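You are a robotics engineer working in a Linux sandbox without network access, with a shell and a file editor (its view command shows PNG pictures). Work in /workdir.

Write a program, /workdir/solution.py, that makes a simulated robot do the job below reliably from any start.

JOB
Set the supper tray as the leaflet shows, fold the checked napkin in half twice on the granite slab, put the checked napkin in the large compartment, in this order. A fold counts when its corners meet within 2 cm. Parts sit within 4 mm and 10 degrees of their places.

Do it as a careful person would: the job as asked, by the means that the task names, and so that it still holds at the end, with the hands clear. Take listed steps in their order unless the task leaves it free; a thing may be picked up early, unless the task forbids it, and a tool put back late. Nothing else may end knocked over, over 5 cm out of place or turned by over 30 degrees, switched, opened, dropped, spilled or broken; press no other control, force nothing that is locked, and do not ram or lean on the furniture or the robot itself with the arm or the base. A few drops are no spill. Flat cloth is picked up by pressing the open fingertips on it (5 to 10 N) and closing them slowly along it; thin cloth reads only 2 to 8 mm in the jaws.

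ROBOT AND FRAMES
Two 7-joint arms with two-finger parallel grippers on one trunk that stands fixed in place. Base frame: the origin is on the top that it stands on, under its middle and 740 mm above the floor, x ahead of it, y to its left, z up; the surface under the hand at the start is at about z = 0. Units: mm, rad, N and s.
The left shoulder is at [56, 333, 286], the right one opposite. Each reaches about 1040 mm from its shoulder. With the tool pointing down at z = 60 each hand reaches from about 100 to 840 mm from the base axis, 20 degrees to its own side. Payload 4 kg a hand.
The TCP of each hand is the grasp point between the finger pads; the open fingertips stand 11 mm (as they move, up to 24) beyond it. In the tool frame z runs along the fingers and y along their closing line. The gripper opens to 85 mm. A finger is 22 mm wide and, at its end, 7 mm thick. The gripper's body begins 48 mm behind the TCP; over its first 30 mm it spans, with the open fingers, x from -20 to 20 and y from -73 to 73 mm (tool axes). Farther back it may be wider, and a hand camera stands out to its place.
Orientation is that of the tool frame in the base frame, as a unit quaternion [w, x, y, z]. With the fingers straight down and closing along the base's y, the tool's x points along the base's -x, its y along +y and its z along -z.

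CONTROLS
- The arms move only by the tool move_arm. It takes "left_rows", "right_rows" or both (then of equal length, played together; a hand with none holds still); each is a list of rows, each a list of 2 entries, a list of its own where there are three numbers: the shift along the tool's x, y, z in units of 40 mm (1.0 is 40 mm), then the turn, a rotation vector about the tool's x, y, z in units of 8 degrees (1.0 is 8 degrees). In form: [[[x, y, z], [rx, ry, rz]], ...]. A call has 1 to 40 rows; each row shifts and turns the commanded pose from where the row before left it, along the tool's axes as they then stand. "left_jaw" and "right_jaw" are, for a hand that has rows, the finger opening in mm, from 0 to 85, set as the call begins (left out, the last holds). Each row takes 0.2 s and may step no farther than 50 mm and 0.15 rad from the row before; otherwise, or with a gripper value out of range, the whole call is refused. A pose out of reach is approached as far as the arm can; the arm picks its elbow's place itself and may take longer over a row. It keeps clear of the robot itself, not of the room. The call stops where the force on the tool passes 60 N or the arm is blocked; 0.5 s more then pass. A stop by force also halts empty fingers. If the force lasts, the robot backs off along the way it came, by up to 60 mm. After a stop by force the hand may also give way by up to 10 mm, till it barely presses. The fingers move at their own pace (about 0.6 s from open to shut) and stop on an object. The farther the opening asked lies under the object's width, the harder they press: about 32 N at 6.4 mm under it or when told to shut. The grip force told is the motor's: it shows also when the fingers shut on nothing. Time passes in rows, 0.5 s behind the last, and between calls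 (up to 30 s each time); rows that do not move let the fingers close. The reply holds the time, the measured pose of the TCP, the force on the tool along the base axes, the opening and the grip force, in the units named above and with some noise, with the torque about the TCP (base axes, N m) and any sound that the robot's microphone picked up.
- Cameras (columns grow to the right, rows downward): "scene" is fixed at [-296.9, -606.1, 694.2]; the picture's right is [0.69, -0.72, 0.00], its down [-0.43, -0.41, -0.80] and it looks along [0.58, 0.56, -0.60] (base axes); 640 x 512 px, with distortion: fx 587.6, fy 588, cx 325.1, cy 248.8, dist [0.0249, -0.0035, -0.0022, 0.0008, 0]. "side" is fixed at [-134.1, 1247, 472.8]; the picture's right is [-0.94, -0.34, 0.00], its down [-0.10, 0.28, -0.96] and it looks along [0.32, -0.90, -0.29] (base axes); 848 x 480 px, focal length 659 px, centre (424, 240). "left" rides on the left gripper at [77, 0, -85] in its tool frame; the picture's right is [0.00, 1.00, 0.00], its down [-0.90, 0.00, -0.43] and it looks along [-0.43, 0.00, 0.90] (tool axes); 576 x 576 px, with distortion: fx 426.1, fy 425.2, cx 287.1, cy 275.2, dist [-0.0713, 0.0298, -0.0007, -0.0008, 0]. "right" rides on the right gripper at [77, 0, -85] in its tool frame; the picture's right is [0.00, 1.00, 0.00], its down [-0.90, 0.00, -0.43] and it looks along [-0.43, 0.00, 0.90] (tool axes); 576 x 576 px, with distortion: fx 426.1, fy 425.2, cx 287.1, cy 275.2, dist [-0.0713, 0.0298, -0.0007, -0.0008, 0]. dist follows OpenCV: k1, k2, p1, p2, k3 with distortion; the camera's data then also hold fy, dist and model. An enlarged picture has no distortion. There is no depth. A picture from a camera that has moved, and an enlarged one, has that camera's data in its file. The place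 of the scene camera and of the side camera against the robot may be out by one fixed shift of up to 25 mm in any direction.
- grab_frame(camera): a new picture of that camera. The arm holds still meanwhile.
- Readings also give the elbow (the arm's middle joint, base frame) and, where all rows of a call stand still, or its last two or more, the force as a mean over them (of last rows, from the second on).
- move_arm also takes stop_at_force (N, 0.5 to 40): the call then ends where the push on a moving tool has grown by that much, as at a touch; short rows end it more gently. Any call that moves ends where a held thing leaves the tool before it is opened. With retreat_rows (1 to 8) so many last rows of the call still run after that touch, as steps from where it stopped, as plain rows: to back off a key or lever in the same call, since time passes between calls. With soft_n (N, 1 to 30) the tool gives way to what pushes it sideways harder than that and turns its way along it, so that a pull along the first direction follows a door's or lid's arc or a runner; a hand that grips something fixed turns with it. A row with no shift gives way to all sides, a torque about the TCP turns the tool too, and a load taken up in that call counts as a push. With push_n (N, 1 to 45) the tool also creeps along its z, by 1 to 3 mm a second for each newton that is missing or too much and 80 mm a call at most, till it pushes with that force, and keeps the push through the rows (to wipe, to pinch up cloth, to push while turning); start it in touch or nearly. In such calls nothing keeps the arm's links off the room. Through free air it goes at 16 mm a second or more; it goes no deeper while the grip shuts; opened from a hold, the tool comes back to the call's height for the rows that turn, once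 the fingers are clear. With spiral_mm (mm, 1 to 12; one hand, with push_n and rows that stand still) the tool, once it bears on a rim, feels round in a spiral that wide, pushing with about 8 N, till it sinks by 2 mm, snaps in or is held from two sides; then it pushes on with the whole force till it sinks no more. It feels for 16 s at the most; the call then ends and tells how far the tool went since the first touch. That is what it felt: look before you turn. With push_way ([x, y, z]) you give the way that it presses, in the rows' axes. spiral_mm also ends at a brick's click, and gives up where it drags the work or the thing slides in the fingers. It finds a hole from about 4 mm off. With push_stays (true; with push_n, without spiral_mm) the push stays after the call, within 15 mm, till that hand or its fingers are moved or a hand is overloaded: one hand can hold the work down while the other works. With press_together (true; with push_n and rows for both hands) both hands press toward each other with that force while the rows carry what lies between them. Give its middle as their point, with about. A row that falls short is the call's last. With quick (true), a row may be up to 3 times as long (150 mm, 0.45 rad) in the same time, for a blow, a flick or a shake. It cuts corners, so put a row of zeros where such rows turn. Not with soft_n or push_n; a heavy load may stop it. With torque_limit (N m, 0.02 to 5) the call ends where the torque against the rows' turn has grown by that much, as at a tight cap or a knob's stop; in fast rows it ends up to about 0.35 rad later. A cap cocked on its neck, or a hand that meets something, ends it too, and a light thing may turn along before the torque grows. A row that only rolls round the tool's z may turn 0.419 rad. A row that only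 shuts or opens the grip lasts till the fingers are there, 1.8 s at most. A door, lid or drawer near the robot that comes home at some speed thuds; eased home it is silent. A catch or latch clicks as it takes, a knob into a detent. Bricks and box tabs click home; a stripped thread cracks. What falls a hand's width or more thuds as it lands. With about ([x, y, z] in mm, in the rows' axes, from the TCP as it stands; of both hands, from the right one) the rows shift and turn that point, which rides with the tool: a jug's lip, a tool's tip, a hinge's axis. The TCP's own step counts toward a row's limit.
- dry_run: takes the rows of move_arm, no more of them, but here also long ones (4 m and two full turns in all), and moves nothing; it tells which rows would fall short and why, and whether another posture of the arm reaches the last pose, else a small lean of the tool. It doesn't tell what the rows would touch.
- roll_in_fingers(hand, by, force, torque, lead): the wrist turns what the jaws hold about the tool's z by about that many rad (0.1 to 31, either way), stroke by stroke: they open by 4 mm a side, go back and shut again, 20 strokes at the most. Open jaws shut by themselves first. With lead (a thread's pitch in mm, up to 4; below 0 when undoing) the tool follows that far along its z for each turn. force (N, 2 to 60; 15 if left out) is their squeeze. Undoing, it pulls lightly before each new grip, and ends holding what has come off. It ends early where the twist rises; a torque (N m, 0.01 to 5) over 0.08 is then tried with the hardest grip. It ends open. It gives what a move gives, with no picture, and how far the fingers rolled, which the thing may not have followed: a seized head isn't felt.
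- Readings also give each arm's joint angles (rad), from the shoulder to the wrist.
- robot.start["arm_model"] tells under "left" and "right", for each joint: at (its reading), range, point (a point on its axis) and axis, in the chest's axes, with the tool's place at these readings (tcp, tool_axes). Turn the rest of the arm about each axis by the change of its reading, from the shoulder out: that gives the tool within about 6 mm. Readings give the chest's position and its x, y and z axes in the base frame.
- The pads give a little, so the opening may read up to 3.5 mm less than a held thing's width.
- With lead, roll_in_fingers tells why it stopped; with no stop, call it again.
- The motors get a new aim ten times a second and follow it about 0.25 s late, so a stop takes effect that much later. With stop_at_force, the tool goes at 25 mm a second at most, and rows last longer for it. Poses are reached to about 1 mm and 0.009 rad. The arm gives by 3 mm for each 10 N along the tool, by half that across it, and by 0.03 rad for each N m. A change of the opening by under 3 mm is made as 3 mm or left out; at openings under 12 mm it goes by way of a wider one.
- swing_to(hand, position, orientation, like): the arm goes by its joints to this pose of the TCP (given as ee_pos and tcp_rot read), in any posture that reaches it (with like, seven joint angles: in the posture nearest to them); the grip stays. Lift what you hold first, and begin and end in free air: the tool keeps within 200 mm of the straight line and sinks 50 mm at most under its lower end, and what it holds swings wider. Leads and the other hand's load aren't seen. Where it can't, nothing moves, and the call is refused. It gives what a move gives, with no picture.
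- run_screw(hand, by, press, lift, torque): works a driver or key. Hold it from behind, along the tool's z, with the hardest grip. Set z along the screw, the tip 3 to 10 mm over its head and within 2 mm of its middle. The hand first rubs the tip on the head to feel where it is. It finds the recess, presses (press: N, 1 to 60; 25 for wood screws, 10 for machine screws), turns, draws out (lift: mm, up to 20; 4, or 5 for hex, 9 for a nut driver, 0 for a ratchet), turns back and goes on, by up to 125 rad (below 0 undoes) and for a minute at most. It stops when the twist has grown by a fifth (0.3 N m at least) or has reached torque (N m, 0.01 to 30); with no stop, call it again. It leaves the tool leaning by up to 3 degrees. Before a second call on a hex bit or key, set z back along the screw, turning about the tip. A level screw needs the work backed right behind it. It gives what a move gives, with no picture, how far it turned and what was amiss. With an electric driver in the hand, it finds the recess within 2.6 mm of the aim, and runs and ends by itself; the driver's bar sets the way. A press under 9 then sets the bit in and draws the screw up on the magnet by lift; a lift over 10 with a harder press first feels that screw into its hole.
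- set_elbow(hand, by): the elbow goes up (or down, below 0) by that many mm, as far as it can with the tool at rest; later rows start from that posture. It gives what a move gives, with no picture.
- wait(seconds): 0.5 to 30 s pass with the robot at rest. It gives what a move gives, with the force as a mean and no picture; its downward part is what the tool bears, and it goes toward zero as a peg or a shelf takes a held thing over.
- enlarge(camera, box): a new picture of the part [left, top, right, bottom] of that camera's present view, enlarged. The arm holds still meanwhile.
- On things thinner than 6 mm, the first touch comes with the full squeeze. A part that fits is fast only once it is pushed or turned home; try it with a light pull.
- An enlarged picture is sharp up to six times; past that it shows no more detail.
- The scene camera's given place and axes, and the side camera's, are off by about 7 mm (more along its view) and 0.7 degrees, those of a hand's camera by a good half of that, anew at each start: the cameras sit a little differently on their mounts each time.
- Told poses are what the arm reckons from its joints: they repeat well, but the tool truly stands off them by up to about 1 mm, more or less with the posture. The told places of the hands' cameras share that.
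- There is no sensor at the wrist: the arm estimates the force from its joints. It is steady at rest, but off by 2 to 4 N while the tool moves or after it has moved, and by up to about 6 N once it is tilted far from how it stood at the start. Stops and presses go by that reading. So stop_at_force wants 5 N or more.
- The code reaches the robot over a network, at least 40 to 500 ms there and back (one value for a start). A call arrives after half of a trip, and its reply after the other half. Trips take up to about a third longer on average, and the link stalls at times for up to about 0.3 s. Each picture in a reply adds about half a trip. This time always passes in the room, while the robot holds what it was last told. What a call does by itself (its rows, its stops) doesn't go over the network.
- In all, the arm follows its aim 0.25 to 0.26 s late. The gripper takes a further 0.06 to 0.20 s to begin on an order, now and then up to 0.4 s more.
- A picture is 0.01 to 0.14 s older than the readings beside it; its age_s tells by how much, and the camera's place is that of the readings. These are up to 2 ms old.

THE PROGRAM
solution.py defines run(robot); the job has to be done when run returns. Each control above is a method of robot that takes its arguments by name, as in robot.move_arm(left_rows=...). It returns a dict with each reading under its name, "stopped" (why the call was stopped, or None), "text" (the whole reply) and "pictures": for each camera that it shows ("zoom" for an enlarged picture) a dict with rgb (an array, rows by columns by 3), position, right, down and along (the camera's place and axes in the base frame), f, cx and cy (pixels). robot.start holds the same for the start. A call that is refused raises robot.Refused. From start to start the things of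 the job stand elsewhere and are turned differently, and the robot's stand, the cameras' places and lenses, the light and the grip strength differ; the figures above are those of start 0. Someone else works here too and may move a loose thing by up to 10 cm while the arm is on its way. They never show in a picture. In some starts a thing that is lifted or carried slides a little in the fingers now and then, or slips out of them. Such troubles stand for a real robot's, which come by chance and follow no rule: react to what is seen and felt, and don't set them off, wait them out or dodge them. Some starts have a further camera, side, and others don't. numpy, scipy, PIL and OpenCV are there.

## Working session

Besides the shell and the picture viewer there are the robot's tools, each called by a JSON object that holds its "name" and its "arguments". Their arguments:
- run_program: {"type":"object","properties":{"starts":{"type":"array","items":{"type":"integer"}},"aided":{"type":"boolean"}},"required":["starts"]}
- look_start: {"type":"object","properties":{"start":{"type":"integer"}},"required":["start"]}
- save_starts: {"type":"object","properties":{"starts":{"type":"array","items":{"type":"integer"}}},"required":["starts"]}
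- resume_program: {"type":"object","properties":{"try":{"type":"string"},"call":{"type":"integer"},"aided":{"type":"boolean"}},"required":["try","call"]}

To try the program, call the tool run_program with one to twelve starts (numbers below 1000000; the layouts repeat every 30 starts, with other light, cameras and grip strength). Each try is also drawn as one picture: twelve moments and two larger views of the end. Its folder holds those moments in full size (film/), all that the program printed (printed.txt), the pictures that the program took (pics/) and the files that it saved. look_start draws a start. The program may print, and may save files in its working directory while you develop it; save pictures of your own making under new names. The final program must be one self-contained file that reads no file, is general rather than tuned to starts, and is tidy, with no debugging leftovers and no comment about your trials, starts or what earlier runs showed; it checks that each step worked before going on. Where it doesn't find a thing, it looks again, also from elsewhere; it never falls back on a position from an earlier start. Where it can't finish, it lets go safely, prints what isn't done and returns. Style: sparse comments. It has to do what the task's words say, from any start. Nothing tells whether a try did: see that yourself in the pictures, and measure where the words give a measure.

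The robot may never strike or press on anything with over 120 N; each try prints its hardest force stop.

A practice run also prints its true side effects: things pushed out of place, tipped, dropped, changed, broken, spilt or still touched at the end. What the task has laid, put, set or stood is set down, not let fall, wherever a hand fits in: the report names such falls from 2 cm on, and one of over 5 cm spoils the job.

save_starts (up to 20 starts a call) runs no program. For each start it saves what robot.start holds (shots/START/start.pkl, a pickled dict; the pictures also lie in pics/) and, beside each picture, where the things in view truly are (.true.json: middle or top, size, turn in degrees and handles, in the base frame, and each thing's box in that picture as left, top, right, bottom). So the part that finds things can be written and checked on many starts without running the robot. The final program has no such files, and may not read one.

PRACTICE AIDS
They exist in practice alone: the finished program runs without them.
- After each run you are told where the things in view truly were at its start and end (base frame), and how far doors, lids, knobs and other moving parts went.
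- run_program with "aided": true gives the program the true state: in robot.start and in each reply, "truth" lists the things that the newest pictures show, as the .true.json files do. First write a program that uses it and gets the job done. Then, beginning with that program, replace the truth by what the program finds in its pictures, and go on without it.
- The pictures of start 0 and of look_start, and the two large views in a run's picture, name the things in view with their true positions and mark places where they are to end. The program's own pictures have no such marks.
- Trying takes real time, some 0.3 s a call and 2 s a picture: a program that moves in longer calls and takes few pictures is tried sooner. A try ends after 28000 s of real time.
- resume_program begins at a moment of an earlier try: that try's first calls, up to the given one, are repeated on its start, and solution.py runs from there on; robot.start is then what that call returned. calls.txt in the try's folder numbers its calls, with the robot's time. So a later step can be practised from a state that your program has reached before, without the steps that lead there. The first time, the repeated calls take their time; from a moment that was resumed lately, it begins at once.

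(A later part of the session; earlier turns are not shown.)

```bash
cd /workdir; cat dev/xn.py; cat dev/xp.py; cat dev/y0.py
```

```text
import os, time, pickle
from itertools import combinations
np.set_printoptions(precision=1, suppress=True, linewidth=200)
LOG = open('log.txt', 'a')
def log(*a): print(*a, file=LOG, flush=True)
def start_no(): return int(os.getcwd().split('start')[-1].split('_')[0])
_call = Hand.call
TRUTH = {}
def _logged(self, control, **k):
    t = time.time()
    r = _call(self, control, **k); h = self.side
    for x in r.get('truth', []): TRUTH[x['name']] = x
    if h+'_ee_pos' in r:
        known = ('_ee_pos','_tcp_rot','_ft_force','_torque','_finger_gap','_grasp_force','_joint angles','_elbow','chest','time','joints allow','mean force','stops so far')
        extra = [l[:200] for l in r['text'].split('\n') if not any(x in l.split(':')[0] for x in known)]
        log('%.1f' % r['time'], control, h, {a: (len(v) if 'rows' in a and not isinstance(v, int) else v) for a, v in k.items() if a not in ('hand','position','orientation','like')}, '->', r[h+'_ee_pos'], 'F', r[h+'_ft_force'], 'T', r[h+'_torque'], 'gap', r[h+'_finger_gap'], r[h+'_grasp_force'], 'q', np.round(r[h+'_joint angles'], 2).tolist(), extra or '', 'real %.1f' % (time.time()-t))
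    return r
Hand.call = _logged
def zoom_at(H, cam, P, size):
    c = H.robot.start['pictures'][cam]
    d = np.array(P, float) - c['position']; z = d @ c['along']
    u, v = c['cx'] + c['f']*(d @ c['right'])/z, c['cy'] + c['f']*(d @ c['down'])/z
    h, w = c['rgb'].shape[:2]; a = min(w/2, size/2*c['f']/z); b = a*h/w
    u = np.clip(u, a, w-a); v = np.clip(v, b, h-b)
    return H.call('enlarge', camera=cam, box=[int(x) for x in (u-a, v-b, u+a, v+b)])['pictures']['zoom']
def own(): return np.array(TRUTH['checked napkin']['own_corners'])
def setup(robot, sides=('right',)):
    for x in robot.start['truth']: TRUTH[x['name']] = x
    slab = np.array(TRUTH['granite slab']['top']); tray = slab + [-14, 370, 0]
    room = Room(); room.tray = np.array([tray[0], tray[1], -1.0]); room.leaflets = [(at(np.array(TRUTH['leaflet']['centre']) - [96, -2, 0], 0), -1.0, 212) if 'leaflet' in TRUTH else (at(tray + [193, 46, 0], 0), -1.0, 232), (at(tray + [193, 820, 0], 0), -1.0, 235)]
    for n, r, h in (('soup cup', 42, 68), ('soup cup cover', 42, 34), ('salt pot', 17, 54), ('pepper pot', 17, 54), ('relish dish', 26, 32)):
        if n in TRUTH: room.posts[n] = [(TRUTH[n]['centre'][:2], r, h)]
    rd = dict(robot.start); hands = {s: Hand(robot, rd, room, s) for s in ('left', 'right')}
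    L = hands['left']; L.travel([L.cartesian([118, 420, 350, 0, 0, 0])])
    H = hands['right']; b = heading(H.chain.base - tray)
    views = [H.look_at(at(tray, 12), 440, [b + o + d for d in (0, -20, 20, -40, 40)], raise_by=6) for o in (-80, 0, 80)]
    room.tray, H.mount, q = fit_tray(views, room.tray, H.mount, True)
    log('calibrated', room.tray, H.mount.round(2).tolist(), q)
    pickle.dump(H.mount, open('mount.pkl', 'wb'))
    return hands, slab
def look_cloth(H, near, dist, tag, z=9.5):
    V = H.look_at(at(near, z), dist, [89, 179, 269, 359]); O = see_napkin(V, at(near, z))
    log('PIC', tag, 'size', O.size, 'whole', O.whole)
    return O
class Fr:
    def __init__(s, K1, u, v, order): s.K1, s.u, s.v, s.order = at(K1, 0), u, v, list(order)
    def P(s, a, b): return s.K1 + a*s.u + b*s.v
    def n(s, f): return np.sin(np.radians(f))*s.u + np.cos(np.radians(f))*s.v
    def hd(s, f): return heading(s.n(f))
    def note(s, tag):
        t = TRUTH['checked napkin']; c = own()[s.order]
        L = np.array([[round((k - s.K1) @ s.u), round((k - s.K1) @ s.v), k[2]] for k in c]).astype(int)
        log('LOC', tag, L.tolist(), 'top', int(t['top_z']), t['lies_open'], (L[0]-L[2])[:2].tolist(), (L[1]-L[3])[:2].tolist(), 'sp', int(max(norm(a-b) for a, b in combinations(c, 2)))); return c
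def track5(pts, flip, z0):
    out = []
    for p, h, hd, t, *r in pts:
        R = turn(np.cross(UP, way(hd)), t) @ turn(way(hd), r[0] if r else 0) @ tool(hd + flip)
        out.append((at(p, z0 + h) - TIP*R[:, 2], R))
    return out
def rollpath(F, g, end, D, phi1, h, k, last, tilt, t0=0, tend=30, roll=0, rise=45, hend=12, hd0=0):
    D0 = norm(at(end - g, 0)); f0 = np.degrees(np.arctan2((end-g) @ F.u, (end-g) @ F.v))
    pts = [(g, 0, F.hd(hd0), t0, roll), (g + 0.3*rise*F.n(0), 0.6*rise, F.hd(hd0*0.7 + k*phi1*0.3), t0 + (tilt-t0)*0.6, roll*0.6), (g + 0.9*rise*F.n(phi1/2), rise, F.hd(hd0*0.3 + k*phi1*0.7), tilt, roll*0.3), (g + D*F.n(phi1), 30 + (h-20), F.hd(k*phi1), tilt)]
    for s in np.linspace(0, 1, 7)[1:]:
        f = phi1 + (f0-phi1)*s
        pts.append((g + (D + (D0-D)*s)*F.n(f), h if s < 0.9 else hend, F.hd(k*phi1*(1-s) + last*s), min(tilt, tend + 45*(1-s))))
    return pts
def pinch(H, pose, jaw, force=7, lift=0.0):
    p, R = pose; p = p + (TIP - reach_of_tips(jaw))*R[:, 2] + lift*UP
    H.move([(p + 2*UP, R)], step=20, jaw=jaw)
    H.stay(3, push_n=force)
    H.stay(2, push_n=force, jaw=0)
    log('pinched', H.gap)
def release(H, v, kind, z0, opening=22):
    H.stay(1, jaw=opening)
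    p, R = H.pose
    if kind == 0:
        H.move([(p + 8*UP - 12*R[:, 2], R), (p - 25*R[:, 2] + 70*UP, R)], step=25)
    else:
        low = (hand_points(int(opening))[:40*3] @ R.T + p)[:, 2].min()
        low = (hand_points(int(opening)) @ R.T + p)[:, 2].min()
        p = p + (z0 + 1.5 - low)*UP
        H.move([(p, R), (p + kind*v, R), (p + (kind + 10)*v + 70*UP, R)], step=12)
import json
def rec(kind, **k):
    with open('rec.jsonl', 'a') as f: print(json.dumps(dict(kind=kind, **k), default=lambda x: np.round(np.asarray(x, float), 1).tolist()), file=f)
def loc(F): return np.array([[(k - F.K1) @ F.u, (k - F.K1) @ F.v, k[2]] for k in own()[F.order]])
def roll2(F, g, end, D, P):
    phi, h, k, last, tilt, rise, hd0 = (P[x] for x in 'phi h k last tilt rise hd0'.split()); t0 = P.get('t0', 0)
    D0 = norm(at(end - g, 0)); f0 = np.degrees(np.arctan2((end-g) @ F.u, (end-g) @ F.v)); y1 = k*phi - hd0
    pts = [(g, 0, F.hd(hd0), t0), (g + 0.3*rise*F.n(hd0), 0.6*rise, F.hd(hd0*0.7 + y1*0.3), t0 + (tilt-t0)*0.6), (g + 0.9*rise*F.n((phi + hd0)/2), rise, F.hd(hd0*0.3 + y1*0.7), tilt), (g + D*F.n(phi), 10 + h, F.hd(y1), tilt, P['roll']*0.5)]
    for s in np.linspace(0, 1, 7)[1:]:
        f = phi + (f0-phi)*s; b = np.sin(np.pi*s)
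        pts.append((g + (D + (D0-D)*s + P['bulge']*b)*F.n(f), h if s < 0.9 else 12, F.hd(k*phi*(1-s) + last*s - hd0 + P['ymid']*b), min(tilt, P.get('tend', 30) + 45*(1-s)), P['roll']*(b if s > 0.5 else 0.5 + b/2)))
    return pts
def pinch2(H, F, inner, hd, flip, jaw, dh, force, still, ztop):
    """inner: where the inner finger's face stands."""
    n = way(hd); tl = lambda g: -np.degrees(np.arcsin(min(dh/max(g, 14), 0.14)))
    p, R = track5([(inner - jaw/2*n, -dh/2, hd, tl(jaw))], flip, ztop)[0]
    p = p + (TIP - reach_of_tips(jaw))*R[:, 2]
    H.move([(p + 2*UP, R)], step=20, jaw=jaw, settle=1)
    H.stay(3, push_n=force)
    gs = [jaw] + [g for g in np.arange(jaw - 8, 13, -8)] + [0]
    for g0, g1 in zip(gs, gs[1:]):
        R = H.pose[1]
        shift = R.T @ (n*(g0 - g1)/2*still*(1 if g1 else 0.5)) - [0, 0, reach_of_tips(g1) - reach_of_tips(g0)]
        spin = R.T @ np.cross(UP, n)*(tl(g1) - tl(g0))
        H.rows([[(shift/40).tolist(), (spin/8).tolist()], STILL], jaw=g1, push_n=force)
    log('pinched', H.gap)
def feasible(H, W, gap=0):
    if os.environ.get("DBG"): log("feas", H.room.clearance(W, gap, ("table",)), H.chain.follow(H.joints[None], subdivide(H.pose, W, 40)), H.joints.round(2).tolist())
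    return H.room.clearance(W, gap, ('table',)) > 5 and H.chain.follow(H.joints[None], subdivide(H.pose, W, 40))[0] < 0.97
def errs(F, tag, **k):
    L = loc(F); log('LOC', tag, L[:, :2].round().astype(int).tolist(), 'top', int(TRUTH['checked napkin']['top_z']), (L[0]-L[2])[:2].round().astype(int).tolist(), (L[1]-L[3])[:2].round().astype(int).tolist(),
        'sp', int(max(norm((a-b)[:2]) for a, b in combinations(L, 2))), k or ''); rec(tag, K=L, **k); return L
def rub(H, p, d, force, z=10.5, jaw=0):
    d = at(d, 0); hd = heading(d)
    path = lambda f: [(at(p, z + 45 + TIP), tool(hd + f)), (at(p, z + 3 + TIP), tool(hd + f)), (at(p + d, z + TIP), tool(hd + f)), (at(p + d, z + 45 + TIP), tool(hd + f))]
    b = H.easiest([(abs(H.polar(path(f)[0])[3] - H.polar(H.pose)[3])/900, path(f)) for f in (0, 90, 180, -90)], jaw, spare=('table',))
    if b is None: log('LOC unreachable rub'); return
    W = b[1]; H.travel(W, jaw=jaw); H.move(W[1:2], step=25); H.stay(3, push_n=force); q, R = H.pose
    H.move([(q + d, R)], step=6, push_n=force, settle=1); q, R = H.pose
    H.move([(q + 45*UP, R)], step=25)
def straddle(H, pose, jaw, force):
    p, R = pose; p = p + (TIP - reach_of_tips(jaw))*R[:, 2]
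    H.move([(p + 2*UP, R)], step=20, jaw=jaw, settle=1); H.stay(3, push_n=force)
    gs = [jaw] + [g for g in np.arange(jaw - 12, 13, -12)] + [0]
    for g0, g1 in zip(gs, gs[1:]):
        H.rows([[[0, 0, -(reach_of_tips(g1) - reach_of_tips(g0))/40], [0, 0, 0]], STILL], jaw=g1, push_n=force)
    log('pinched', H.gap)
NAMES = dict(cup='soup cup', cover='soup cup cover', dish='relish dish', salt='salt pot', pepper='pepper pot', spoon='beech soup spoon')
COUNT = [0]; LAST = {}; HELD = [None]; TAG = ['']
_logged2 = Hand.call
def tpose(n):
    t = TRUTH[NAMES[n]]; return at(t['centre'], t['foot_top_z'][0]), turn(UP, t['yaw'] + 90)
def _watch(self, control, **k):
    try: r = _logged2(self, control, **k)
    except self.robot.Refused as e: log('LOC refused', control, e); raise
    COUNT[0] += 1
    if r.get('stopped') and 'stop_at_force' not in k: log('LOC stopped', r['stopped'])
    if 'spiral_mm' in k: log('LOC spiral', [l for l in r['text'].split('\n') if 'spiral' in l or 'touch' in l or 'felt' in l])
    for n, t in TRUTH.items():
        if 'centre' not in t or n in ('empanada', 'checked napkin'): continue
        s = np.array([*t['centre'], t.get('yaw', 0), t.get('tilt', 0)], float)
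        if HELD[0] and n == NAMES[HELD[0]]: pass
        elif n in LAST and (norm((s - LAST[n])[:3]) > 2.5 or s[4] - LAST[n][4] > 3): log('LOC moved', n, LAST[n], s, 'call', COUNT[0], control, self.pose[0])
        LAST[n] = s
    return r
Hand.call = _watch
_picture = Hand.picture
def _tagged(self):
    v = _picture(self)
    with open('views.pkl', 'ab') as f: pickle.dump(dict(tag=TAG[0], call=COUNT[0], side=self.side, pose=self.pose, gap=self.gap, mount=self.mount, wood=self.wood, truth=dict(TRUTH), tray=self.room.tray), f)
    return v
Hand.picture = _tagged
def trace(owner, name, show=None, tag=True):
    f = getattr(owner, name) if owner else globals()[name]
    def g(*a, **k):
        old = TAG[0]; part = next((x for x in a if isinstance(x, Part)), None) or next((x.part for x in a if isinstance(x, Move)), None)
        if tag: TAG[0] = name + (' ' + part.name if part else '')
        if name == 'put': HELD[0] = part.name
        try: r = f(*a, **k)
        except Trouble as e: log('LOC trouble in', name, e); raise
        finally:
            TAG[0] = old
            if name == 'put': HELD[0] = None
        if show:
            text = show(r, part, *a)
            if text is not None: log('LOC', name, part.name if part else '', text, '#%d' % COUNT[0])
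        return r
    setattr(owner, name, g) if owner else globals().__setitem__(name, g)
def err(part): return (part.pose[0] - tpose(part.name)[0]) if NAMES[part.name] in TRUTH else None
trace(Table, 'overview'); trace(Table, 'use', lambda r, p, T, h: (h.side, T.room.tray, h.mount) if r else None)
trace(Table, 'survey', lambda r, p, T, o: ([l[0] for l in T.room.leaflets], [(q.name, q.pose[0][:2]) for q in T.parts]))
trace(Table, 'look_for'); trace(Table, 'take', lambda r, p, T, m: None if r else (r, m.hand.gap, err(p))); trace(Table, 'put', lambda r, p, T, m: None if r else r)
trace(Table, 'sits', lambda r, p, T, h, _: (bool(r), 'off', (p.pose[0] - T.place_of(p))[:2], 'true', NAMES[p.name] in TRUTH and (tpose(p.name)[0] - T.place_of(p, np.array([*TRUTH['supper tray']['centre'][:2], TRUTH['supper tray']['yaw'] + 90])), TRUTH[NAMES[p.name]]['tilt'], TRUTH[NAMES[p.name]]['yaw'])))
trace(Table, 'see_tray', lambda r, p, T, v, span: r - T.room.tray if norm(r - T.room.tray) > 3 or norm(r - T.room.tray) == 0 else None, False)
trace(Hand, 'travel', None, False)
trace(None, 'plan_move', lambda r, p, *a: None if r else 'none')
BASE = dict(phi=24, short=.96, rise=45, h=20, k=2, last=-15, tilt=38, bulge=0, ymid=0, roll=0, step=25, hd0=0)
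pre = lambda W: [(W[0][0] + 50*UP, W[0][1])] + W
TT = ((38, 30), (30, 30), (30, 24), (22, 22), (14, 14), (6, 6))
SP = ('table', 'clutter')
def setup2(robot):
    for x in robot.start['truth']: TRUTH[x['name']] = x
    T = Table(robot); T.slab = np.array(TRUTH['granite slab']['top']); tray = T.slab + [-14, 370, 0]; room = T.room
    room.tray = np.array([tray[0], tray[1], -1.0]); room.leaflets = [(at(tray + [193, 46, 0], 0), -1.0), (at(tray + [193, 820, 0], 0), -1.0)]
    for p in T.parts:
        if NAMES[p.name] in TRUTH: T.note(p, tpose(p.name))
    return T
def see(T, H, near, dist, tag, z, truth_at=None):
    T.use(H); TAG[0] = tag
    V = H.look_at(at(near, z), dist, T.room.tray[2] + np.arange(0, 360, 90)); O = see_napkin(V, at(near, z)); O.view = V
    return O
def shot(H, tag): TAG[0] = tag; return H.picture()
def roll(H, F, g, held, P, target, z, flips, jaw, grip, tilts=TT):
    m, aa = (held - F.K1) @ F.v, (held - F.K1) @ F.u
    def plan(t, fl):
        phi = np.radians(P['phi']); D = 2*((161.5 - m)*np.cos(phi) - aa*np.sin(phi))*P['short']
        return track5(roll2(F, g, target + aa*F.u + (10 - m)*F.v, D, dict(P, tilt=t[0], tend=t[1])), fl, z)
    b = H.easiest([(0.03*(70 - sum(t)), pre(plan(t, f)), f, t) for t in tilts for f in flips], jaw, spare=SP)
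    if b is None: log('LOC unreachable'); return False
    _, W, fl, t = b; H.travel(W, jaw=jaw); grip(W[1], fl); shot(H, 'shut'); errs(F, 'shut', gap=H.gap, t=t)
    if H.gap < 1.2: H.stay(1, jaw=jaw); H.move(W[:1]); return False
    if H.move(W[2:], step=P['step']): log('LOC slipped')
    errs(F, 'held'); shot(H, 'held'); release(H, F.v, 0, z); return True
def corner_near(O, p): return at(O.corners[np.argmin(np.linalg.norm(O.corners - p, axis=1))], 0)
def fold1(T, H, order, du, dv, a=74, jaw=36, over=0, **P):
    O = see(T, H, T.slab, 520, 'flat', 9.5); C = own()[order]; K = [corner_near(O, c) for c in C]
    u = unit(K[1] - K[0] + K[3] - K[2]); v = unit(np.cross(UP, u)*np.sign(np.cross(u, K[2] - K[0])[2])); F = Fr(K[0], u, v, order)
    log('LOC vis', [[round((k - c) @ u), round((k - c) @ v)] for k, c in zip(K, C)], 'K3', [round((K[2] - K[0]) @ u), round((K[2] - K[0]) @ v)])
    inner = at(O.edge(F.P(a, 0), v), 0) + (jaw + over)*v
    ok = roll(H, F, inner - jaw/2*v, inner + 2*v, dict(BASE, **P), K[2] + (du - 13)*u + (dv - 21)*v, 9.5, (90, -90), jaw, lambda pose, fl: pinch(H, pose, jaw))
    O = see(T, H, F.P(150, 220), 470, 'one', 12); L = errs(F, 'one')
    return F, O, ok and max(norm(L[0] - L[2]), norm(L[1] - L[3])) < 35
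def side_of(O, out): return O.sides[int(np.round(wrap(heading(out) - O.yaw) / 90)) % 4]
def strip_frame(F, O, end=1):
    """crease ends M (moving), N (static)"""
    pts = side_of(O, -F.v); k, c = np.polyfit((pts - F.K1) @ F.u, (pts - F.K1) @ F.v, 1)
    v2 = unit(F.u + k*F.v)*(1 - 2*end); u2 = unit(F.v - k*F.u); mid = F.P(150, c + 150*k)
    ends = [mid + v2*((O.edge(mid + 25*u2, s*v2) - mid) @ v2) for s in (1, -1)]
    return at(ends[0], 0), at(ends[1], 0), u2, v2
def sym(H, F, inner, hd, flip, jaw, force, z):
    pinch(H, track5([(inner - jaw/2*way(hd), 0, hd, 0)], flip, z)[0], jaw, force)
def fold2c(T, H, F, O, a, depth, c, kind, du, dv, force=7, end=1, **P):
    M, N, u2, v2 = strip_frame(F, O, end); order = [F.order[j] for j in ((1, 0, 3, 2) if end else (0, 1, 2, 3))]; G = Fr(M, u2, v2, order)
    errs(G, 'strip', N=round((N - M) @ v2)); jaw = depth + c
    inner = at(O.edge(M + a*v2, u2), 0) + depth*u2; still = kind == 1
    def grip(pose, fl):
        if kind == 'S': sym(H, G, inner, heading(u2), G.hd(0) + fl - heading(u2), jaw, force, 11)
        else: pinch2(H, G, inner, heading(u2), G.hd(0) + fl - heading(u2), jaw, 0, force, kind, 11)
    g = inner - jaw/2*u2*(1 - 0.85*still)
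    return G, roll(H, G, g, g + 11*v2, dict(BASE, **{**dict(phi=30, short=.9, h=30, last=-8), **P}), N + du*u2 + dv*v2, 12, (0, 180), jaw, grip, TT[2:])
def fold2e(T, H, F, O, a, jaw, over, dh, still, du, dv, force=7, end=1, **P):
    M, N, u2, v2 = strip_frame(F, O, end); order = [F.order[j] for j in ((1, 0, 3, 2) if end else (0, 1, 2, 3))]; G = Fr(M + 158*u2, -u2, v2, order)
    errs(G, 'strip', N=round((N - M) @ v2)); inner = at(O.edge(G.P(a, 0), v2), 0) + (jaw + over)*v2
    def grip(pose, fl):
        if still == 'S': sym(H, G, inner, heading(v2), fl, jaw, force, 12)
        else: pinch2(H, G, inner, heading(v2), fl, jaw, dh, force, still, 12)
    drag = 0 if still == 1 else jaw/2
    return G, roll(H, G, inner - (jaw/2 if drag else 3)*v2, inner + 2*v2, dict(BASE, **{**dict(phi=10, short=.96, h=25, last=0), **P}), N + 158*u2 - du*u2 + (dv - drag)*v2, 12, (90, -90), jaw, grip)
def stow(T, H, G, O, depth, c, kind, force=7):
    n = -G.v; n2 = way(T.room.tray[2] + 90); box = T.room.on_tray(COMPARTMENT); edge = at(O.edge(O.centre, G.v), 0); L = 160 - depth
    inner = edge - depth*n; jaw = depth + c; g = inner + jaw/2*n*(1 - 0.85*(kind == 1)); g2 = box + (88 - depth)*n2; options = []; spin = wrap(heading(n2) - heading(n))
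    Z = lambda p, h, t, f, s=0: (lambda R: (at(p, h) - TIP*R[:, 2], R))(turn(np.cross(UP, n2), t) @ tool(heading(n) + f + s*spin))
    for f, t in product((90, -90), (30, 20, 10, 0)):
        W = [Z(g, 70, 0, f), Z(g, 11, 0, f), Z(g, 50, 0, f), Z(g - 30*n, 120, 0, f), Z(g - 70*n, L + 50, 0, f), Z(g2 - (L + 90)*n2, L + 50, t*0.3, f, 1), Z(g2 - (L + 40)*n2, L + 10, t*0.5, f, 1), Z(g2 - 70*n2, 60, t, f, 1), Z(g2 - 25*n2, 32, t*0.7, f, 1), Z(g2, 12, 0, f, 1)]
        options.append((0.02*(45 - t), W, f, t))
    b = H.easiest(options, jaw, spare=SP + ('tray',))
    if b is None: log('LOC unreachable stow'); return False
    W = b[1]; H.travel(W, jaw=jaw)
    if kind == 'S': sym(H, G, inner, heading(-n), 180 + b[2], jaw, force, 13)
    else: pinch2(H, G, inner, heading(-n), 180 + b[2], jaw, 0, force, kind, 13)
    shot(H, 'c-shut'); errs(G, 'c-shut', gap=H.gap, t=b[3])
    if H.gap < 1.2: H.stay(1, jaw=jaw); H.move(W[:1]); return False
    if H.move(W[2:], step=25): log('LOC slipped')
    H.stay(1, jaw=30); p, R = H.pose; H.move([(p + 70*UP, R)], step=20)
    TAG[0] = 'end'; H.look_at(at(box, 10), 330); errs(G, 'c-end', off=(at(TRUTH['checked napkin']['centre'], 0) - box)[:2].round().tolist()); return True
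def config(T):
    y = T.slab[1]; L, R = T.hands
    return (R, [1, 2, 0, 3]) if y < -700 else (R, [3, 0, 2, 1]) if y < -400 else (R, [1, 2, 0, 3]) if y < -220 else (L, [1, 2, 0, 3])
```

```bash
cd /workdir; cat tmp/opt.py; cat tmp/o2.py; cat tmp/s3.py; cat tmp/build3.sh tmp/res.sh; cat dev/y1.py; cat dev/y2.py
```

```text
exec(open('/workdir/tmp/fast.py').read())
import pickle, json
def cma(f,x0,sd,gens,lam,name,sigma=1.0,seed=0,limit=1e9):
    rng=np.random.default_rng(seed); n=len(x0); mu=lam//2; w=np.log(mu+.5)-np.log(np.arange(1,mu+1)); w/=w.sum(); me=1/(w**2).sum(); t0=time.time()
    cc,cs=(4+me/n)/(n+4+2*me/n),(me+2)/(n+me+5); c1=2/((n+1.3)**2+me); cm=min(1-c1,2*(me-2+1/me)/((n+2)**2+me)); ds=1+cs+2*max(0,np.sqrt((me-1)/(n+1))-1)
    m=np.zeros(n); C=np.eye(n); pc,ps=np.zeros(n),np.zeros(n); chi=np.sqrt(n)*(1-1/(4*n))
    for g in range(gens):
        D,Bm=np.linalg.eigh(C); D=np.sqrt(D); y=(rng.standard_normal((lam,n))*D)@Bm.T; L,info=f(x0+sd*(m+sigma*y),rng); i=np.argsort(L)[:mu]; yw=w@y[i]; m+=sigma*yw
        ps=(1-cs)*ps+np.sqrt(cs*(2-cs)*me)*(Bm@((Bm.T@yw)/D)); pc=(1-cc)*pc+np.sqrt(cc*(2-cc)*me)*yw; C=(1-c1-cm)*C+c1*np.outer(pc,pc)+cm*(y[i].T*w)@y[i]; sigma=np.clip(sigma*np.exp(cs/ds*(norm(ps)/chi-1)),0.3,1.5)
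        pickle.dump(x0+sd*m,open('/workdir/tmp/%s.pkl'%name,'wb'))
        if g%10==0 or g==gens-1 or time.time()-t0>limit: print(g,'%.0fs'%(time.time()-t0),'loss %.1f best %.1f'%(np.median(L),L.min()),'sigma %.2f'%sigma,info,flush=True)
        if time.time()-t0>limit: break
    return x0+sd*m
def domain(rng,n=None): return dict(c=rng.uniform(19,29,n),mu=rng.uniform(.35,.6,n),mus=rng.uniform(.8,1.2,n))
ME={}
def mesh_of(order,diag=-1):
    key=(tuple(order),diag)
    if key not in ME: ME[key]=Mesh(rest_for(order),diag)
    return ME[key]
_last=[None,None]
def cloth(mesh,c,mu,mus,k=2.5e6,drag=3.0,edges=0):
    key=(id(mesh),k,edges)
    if _last[0]!=key: _last[:]=key,Cloth(mesh,k=k,edges=edges)
    S=_last[1]; PAR[1]=np.asarray(c,float)**3; PAR[2]=mu; PAR[3]=mus; PAR[8]=1-drag*S.dt; S.set(mesh.R[...,None]); S.contact=True; return S
def way_tips(g,W,step=25):
    """W rows: u, v, z, yaw, tilt (, pitch)"""
    P=[]
    for u,v,z,y,t,*r in W: hd=90-y; R=turn(np.cross(UP,way(hd)),t)@turn(way(hd),r[0] if r else 0)@tool(hd-90); P.append((g+[u,v,z]-TIP*R[:,2],R))
    return [(p+TIP*r[:,2],r) for p,r in [P[0]]+subdivide(P[0],P[1:],step)]
def grid_of(S): return S.X.reshape(N,N,3,B)
def score1(S):
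    G=grid_of(S); d=np.linalg.norm((G[:,0]-G[:,-1])[:,:2],axis=1); d3=np.linalg.norm((G[:,3]-G[:,-4])[:,:2],axis=1); soft=lambda x:40*np.log1p(x/40)
    return np.nan_to_num(0.3*soft(d.mean(0))+0.2*soft(d3.mean(0))+0.25*soft(d[0])+0.25*soft(d[-1]),nan=200),np.maximum(d[0],d[-1])
def sheet(S,frames,lanes,name='s0',**k): cv2.imwrite('/workdir/tmp/%s.png'%name,np.vstack([np.hstack([draw(f[:,:,b],S.m,**k) for f in frames]) for b in lanes]))

def rows_carry(S,paths,frames=None,wait=0.25):
    n=max(map(len,paths)); return S.carry([[p[0]]*(n-len(p))+p for p in paths],0.2*(n-1),frames,wait)
def folded(S,shift=0.0,skew=0.0,ticks=90):
    """a once-folded state: the part v<161 lies on top"""
    R=S.m.R; mid=(R[N-1,1]+R[-1,1]+R[0,1]+R[(N-1)*N,1])/4; X=np.zeros((NV,3,B),f32)
    for b,(sh,sk) in enumerate(zip(np.broadcast_to(shift,B),np.broadcast_to(skew,B))):
        e0=unit(R[(N-1)*N]-R[0]+R[-1]-R[N-1]); e0=turn(UP,sk)@e0; n=np.cross(UP,e0); o=np.array([158,mid+sh/2,0]); a,s=(R-o)@e0,(R-o)@n; r=5.0; h=np.pi*r/2
        th=np.clip((h-s)/r,0,np.pi); y=np.where(s>h,s,np.where(s<-h,-s,h-r*np.sin(th))); z=r*(1-np.cos(th)); X[:,:,b]=o+a[:,None]*e0+y[:,None]*n+z[:,None]*UP
    S.set(X); d=PAR[8].copy(); PAR[8]=1-40*S.dt
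    for _ in range(ticks): S.tick()
    PAR[8]=d
DENSE=patch(0,324,0,324,323.3/80)
def dense(S): t,w=S.locate(DENSE); return np.einsum('nk,nkcb->ncb',w.astype(f32),S.X[S.m.tris[t]])
def material(S,D,b,xy,region):
    """the material point of a layer that lies at xy, carried on past the edges"""
    k=np.flatnonzero(region(DENSE)); d=np.linalg.norm(D[k,:2,b]-xy[:2],axis=1); k=k[np.argsort(d)[:40]]; A_=np.c_[D[k,:2,b]-xy[:2],np.ones(len(k))]
    return np.linalg.lstsq(A_,DENSE[k],rcond=None)[0][2]
TOP,BOT=(lambda uv:uv[:,1]<150),(lambda uv:uv[:,1]>175)
def ridge(S,centres,heads,jaws,layers=(TOP,BOT),hw=10,kg=.2,count=7,grip=38):
    """closes on the layers between two fingers; returns the fingertip pose's place"""
    D=dense(S); s=np.linspace(-1,1,count); uvs=[]; Y=[];Xs=[];off=[]; ax=np.array([[way(h+90),way(h)] for h in heads]); nl=len(layers)
    for b in range(B):
        uv=[];y=[];x=[];o=[]
        for j,reg_ in enumerate(layers):
            for q in (-hw,hw):
                e=[material(S,D,b,centres[b]+q*ax[b,0]+k*jaws[b]/2*ax[b,1],reg_) for k in(-1,1)]; line=e[0]+(e[1]-e[0])*np.linspace(0,1,200)[:,None]; ins=np.flatnonzero(((line>-.5)&(line<323.8)).all(1))
                lo,hi=(ins[[0,-1]] if len(ins) else (0,199)); t=np.linspace(lo,hi,count)/199; m=jaws[b]*(hi-lo)/199; uv+=list(e[0]+(e[1]-e[0])*t[:,None]); y+=list(s*m/2); x+=[q]*count; o+=[(m/2,0.75*(2*(nl-j)-1),1.5*(nl-1-j))]*count
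        uvs.append(np.array(uv)); Y.append(y); Xs.append(x); off.append(o)
    X0=S.attach(uvs,kg); Y,Xs=np.array(Y).T,np.array(Xs).T; half,gap,z0=np.array(off).T; C=np.array(centres).T; ex,ey=ax[:,0].T,ax[:,1].T; n=int(0.8/S.TICK)
    flat=C+Xs[:,None]*ex+Y[:,None]*ey; flat[:,2]=z0
    for i in range(n+15):
        t=min(1,(i+1)/n); cb=1-t*(1-gap/half); T=C+Xs[:,None]*ex+(np.sign(Y)*np.minimum(np.abs(Y)*cb+t*gap*(1-np.abs(Y)/half),np.abs(Y)))[:,None]*ey; T[:,2]=z0+(half-np.abs(Y))*np.sqrt(1-cb**2)*0.97
        S.tick((T+(X0-flat)*(1-t)).astype(f32))
    return C
def tips_at(g,head,W,step=25,flip=-90):
    """W rows: ahead (along head), left, z, yaw, tilt (, pitch)"""
    P=[]
    for a,l,z,y,t,*r in W: hd=head+y; R=turn(np.cross(UP,way(hd)),t)@turn(way(hd),r[0] if r else 0)@tool(hd+flip); P.append((g+a*way(head)+l*way(head+90)+z*UP-TIP*R[:,2],R))
    return [(p+TIP*r[:,2],r) for p,r in [P[0]]+subdivide(P[0],P[1:],step)]
def spread(K): return np.linalg.norm(K[:,:,None,:2]-K[:,None,:,:2],axis=-1).max((1,2))
exec(open('/workdir/tmp/opt.py').read())
def build(x):
    W=x[:25].reshape(5,5).copy(); W[:,2]=np.maximum(W[:,2],8); W[:,4]=np.clip(W[:,4],-20,[38,38,38,34,30]); return W
def domain(rng,n=None): return dict(c=rng.uniform(13.5,19,n),mu=rng.uniform(.3,.5,n),mus=rng.uniform(.6,1.0,n))
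def evaluate(xs,rng,order=(1,2,0,3),frames=None,dom=None,same=False):
    S=cloth(mesh_of(order),**(dom or domain(rng)),k=2e6,drag=rng.uniform(1,5)); n=None if same else 16; hw,base,m,pd,da=(np.broadcast_to(rng.uniform(a,b,n),16) for a,b in((7,12),(1,3),(29,40),(18,22),(-3,3)))
    specs=[dict(a=x[25]+da[b],m=m[b],drag=pd[b],hw=hw[b],base=base[b],kg=.25) for b,x in enumerate(xs)]; g=vee(S,specs); out={}
    P,R=rows_carry(S,[way_tips(g[:,b],[np.zeros(5),*(build(x)+np.linspace(0,1,5)[:,None]*[0,2*(36-m[b])*0.5,0,0,0])],np.clip(x[26],20,46)) for b,x in enumerate(xs)],frames); out['held']=S.corners(); a=[p['a'] for p in specs]; S.release(P,R,patch(min(a)-19,max(a)+20,0,50),rest=0.1)
    if frames is not None: frames.append(S.X.copy())
    out['one']=S.corners(); return S,out
def f(X,rng):
    L=np.zeros(len(X)); ok=[]
    for r in range(2):
        seed=rng.integers(1<<30)
        for i in range(0,len(X),16): S,_=evaluate(X[i:i+16],np.random.default_rng(seed),same=True); l,e=score1(S); L[i:i+16]+=l/2; ok+=list(e<20)
    for i,x in enumerate(X): W=x[:25].reshape(5,5); L[i]+=0.1*np.abs(W-build(x)).sum()+0.05*max(x[26]-46,0)+0.0005*(W[:,3]**2+W[:,4]**2).mean()
    return L,'ok %.2f'%np.mean(ok)
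START={70:[[8,40,45,30,35],[60,140,30,45,38],[40,205,20,25,38],[10,245,20,0,34],[-12,258,12,-15,30]],150:[[-4,30,50,5,25],[5,130,45,5,30],[10,230,30,5,30],[0,250,20,-5,26],[-4,256,11,-5,22]]}
if __name__=='__main__':
    a=int(sys.argv[1]); x0=np.r_[np.ravel(START[a]),a,32]; sd=np.r_[np.tile([15,15,15,12,8.],5),10,6]; sd[20:23]=4,4,5
    x=cma(f,x0,sd,300,32,'o2_%d'%a,limit=float(sys.argv[2])); print(build(x).round().astype(int).tolist(),x[25:])
exec(open('/workdir/tmp/opt.py').read())
combos=list(product((14,18),(50,84),(200,222,245,268)))
S=cloth(mesh_of([1,2,0,3]),[c[0] for c in combos],.4,.85,2e6,3,edges=1); PAR[9]=1.5; t=time.time(); folded(S); fr=[S.X.copy()]; print(S.corners()[0])
g=ridge(S,[np.array([160,c[2]+8.,0]) for c in combos],[0]*16,[c[1] for c in combos]); fr.append(S.X.copy()); f2=[]
W=[(0,0,0,0,0),(0,0,160,0,0),(20,0,150,0,10),(120,0,60,0,25),(150,0,20,0,25),(160,0,8,0,20)]
P,R=rows_carry(S,[tips_at(g[:,b],0,W,30) for b in range(16)],f2); S.release(P,R,np.vstack([patch(110,210,20,130,10),patch(110,210,190,310,10)]),40); K=S.corners()
for b,c in enumerate(combos): print(c,(K[b]-K[b,3])[:3,:2].round().tolist(),int(spread(K)[b]))
sheet(S,[fr[1],f2[1],f2[3],f2[6],f2[9],S.X],(4,5,6,14),centre=(190,240,40),span=380); print(time.time()-t)
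#!/bin/bash
cd /workdir; cat dev/[a-g]_*.py dev/xn.py dev/xp.py dev/y0.py dev/$1.py > solution.py
#!/bin/bash
cd /workdir; for d in runs/$1_*; do echo "${d##*start} $(grep -h '^LOC variant' $d/log.txt | cut -c13-)"; grep -h -E "^LOC (${2:-one|two|shut|c-end|c-shut|strip|unreach|slipped|trouble})" $d/log.txt | cut -c5-200 | sed "s/, /,/g;s/'//g;s/^/   /"; grep -h -A12 Traceback $d/printed.txt; done
V2 = [('c', 16, 32, 8, 'S'), ('c', 16, 40, 8, 'S'), ('c', 30, 32, 8, 0), ('c', 16, 26, 8, 'S'), ('c', 16, 32, -2, 'S'), ('c', 16, 48, 8, 0),
      ('e', 30, 42, 4, 2, 0), ('e', 80, 42, 3, 2, 0), ('e', 30, 42, 4, 3, 1), ('e', 80, 70, 8, 0, 'S'), ('e', 125, 44, 2, 0, 'S'), ('e', 45, 58, 3, 2.5, 0)]
V3 = [(32, 10, 'S'), (40, 10, 'S'), (26, 10, 'S')]
def run(robot):
    T = setup2(robot); H, order = config(T); i = (start_no()//30) % 12; v2, v3 = V2[i], V3[i % 3]; du = (0, 3)[i % 2]*(i < 6); log('LOC variant', du, v2, v3)
    F, O, ok = fold1(T, H, order, du, -8)
    if not ok: return
    for _ in range(2):
        G, ok = fold2c(T, H, F, O, *v2[1:], -12, -5) if v2[0] == 'c' else fold2e(T, H, F, O, *v2[1:], 0, 0)
        if ok: break
        O = see(T, H, F.P(150, 220), 470, 'one', 12)
    else: return
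    for _ in range(2):
        O = see(T, H, G.P(80, 235), 380, 'two', 16); L = errs(G, 'two')
        if max(norm(a - b) for a, b in combinations(L, 2)) > 130 or stow(T, H, G, O, *v3): break
GV = [(30, 40, 4, 2, 0, 7), (30, 40, 3, 0, 'S', 7), (30, 44, -4, 3.5, 0, 7), (35, 70, 8, 0, 'S', 7), (30, 40, -4, 3, 'S', 10), (30, 56, 4, 2, 'S', 10),
      (130, 44, 2, 0, 'S', 7), (30, 50, -6, 5, 1, 10), (45, 50, 16, 0, 'S', 10), (30, 36, 3, 1.5, 'S', 4), (80, 44, 4, 2, 'S', 7), (30, 80, 10, 0, 0, 10)]
def tilted(H, inner, hd, flip, jaw, dh, force, z):
    t = -np.degrees(np.arcsin(dh/jaw)); pinch(H, track5([(inner - jaw/2*way(hd), -dh/2, hd, t)], flip, z)[0], jaw, force)
def run(robot):
    T = setup2(robot); H, order = config(T); i = (start_no()//30) % 12; log('LOC variant', i)
    F, O, ok = fold1(T, H, order, -1, -8)
    if not ok: return
    for n in range(8):
        k = (i + 5*n) % 12; a, jaw, over, dh, still, force = GV[k]; end = (n + 1) % 2
        M, N, u2, v2 = strip_frame(F, O, end); G = Fr(M + 158*u2, -u2, v2, [F.order[j] for j in ((1, 0, 3, 2) if end else (0, 1, 2, 3))]); G.K1 = at(own()[G.order[2]], 0)
        inner = at(O.edge(G.P(a, 0), v2), 0) + (jaw + over)*v2; L0 = loc(G)
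        b = H.easiest([(0, pre(track5([(inner - jaw/2*v2, 0, heading(v2), 0)], f, 12)), f) for f in (90, -90)], jaw, spare=SP)
        if b is None: log('LOC unreachable'); continue
        H.travel(b[1], jaw=jaw)
        if still == 'S': tilted(H, inner, heading(v2), b[2], jaw, dh, force, 12)
        else: pinch2(H, G, inner, heading(v2), b[2], jaw, dh, force, still, 12)
        gap = H.gap; L1 = loc(G); p, R = H.pose; H.move([(p + 40*UP + 12*v2, R)], step=20); shot(H, 'lift'); L2 = loc(G); gap2 = H.gap
        back = v2*(0 if still == 1 else jaw/2); H.move([(p + 3*UP, R)], step=20); H.stay(1, jaw=jaw); H.move([(p + 60*UP, R)], step=25)
        O = see(T, H, F.P(150, 220), 470, 'one', 12); L3 = loc(G); d = lambda L: (L[0] - L[2])[:2].round().astype(int).tolist()
        log('LOC try', k, GV[k], 'n', n, 'gap', gap, gap2, 'z', L2[[0, 2], 2], 'pair', d(L0), d(L3), 'slide', round(L1[3, 1] - L0[3, 1]))
```

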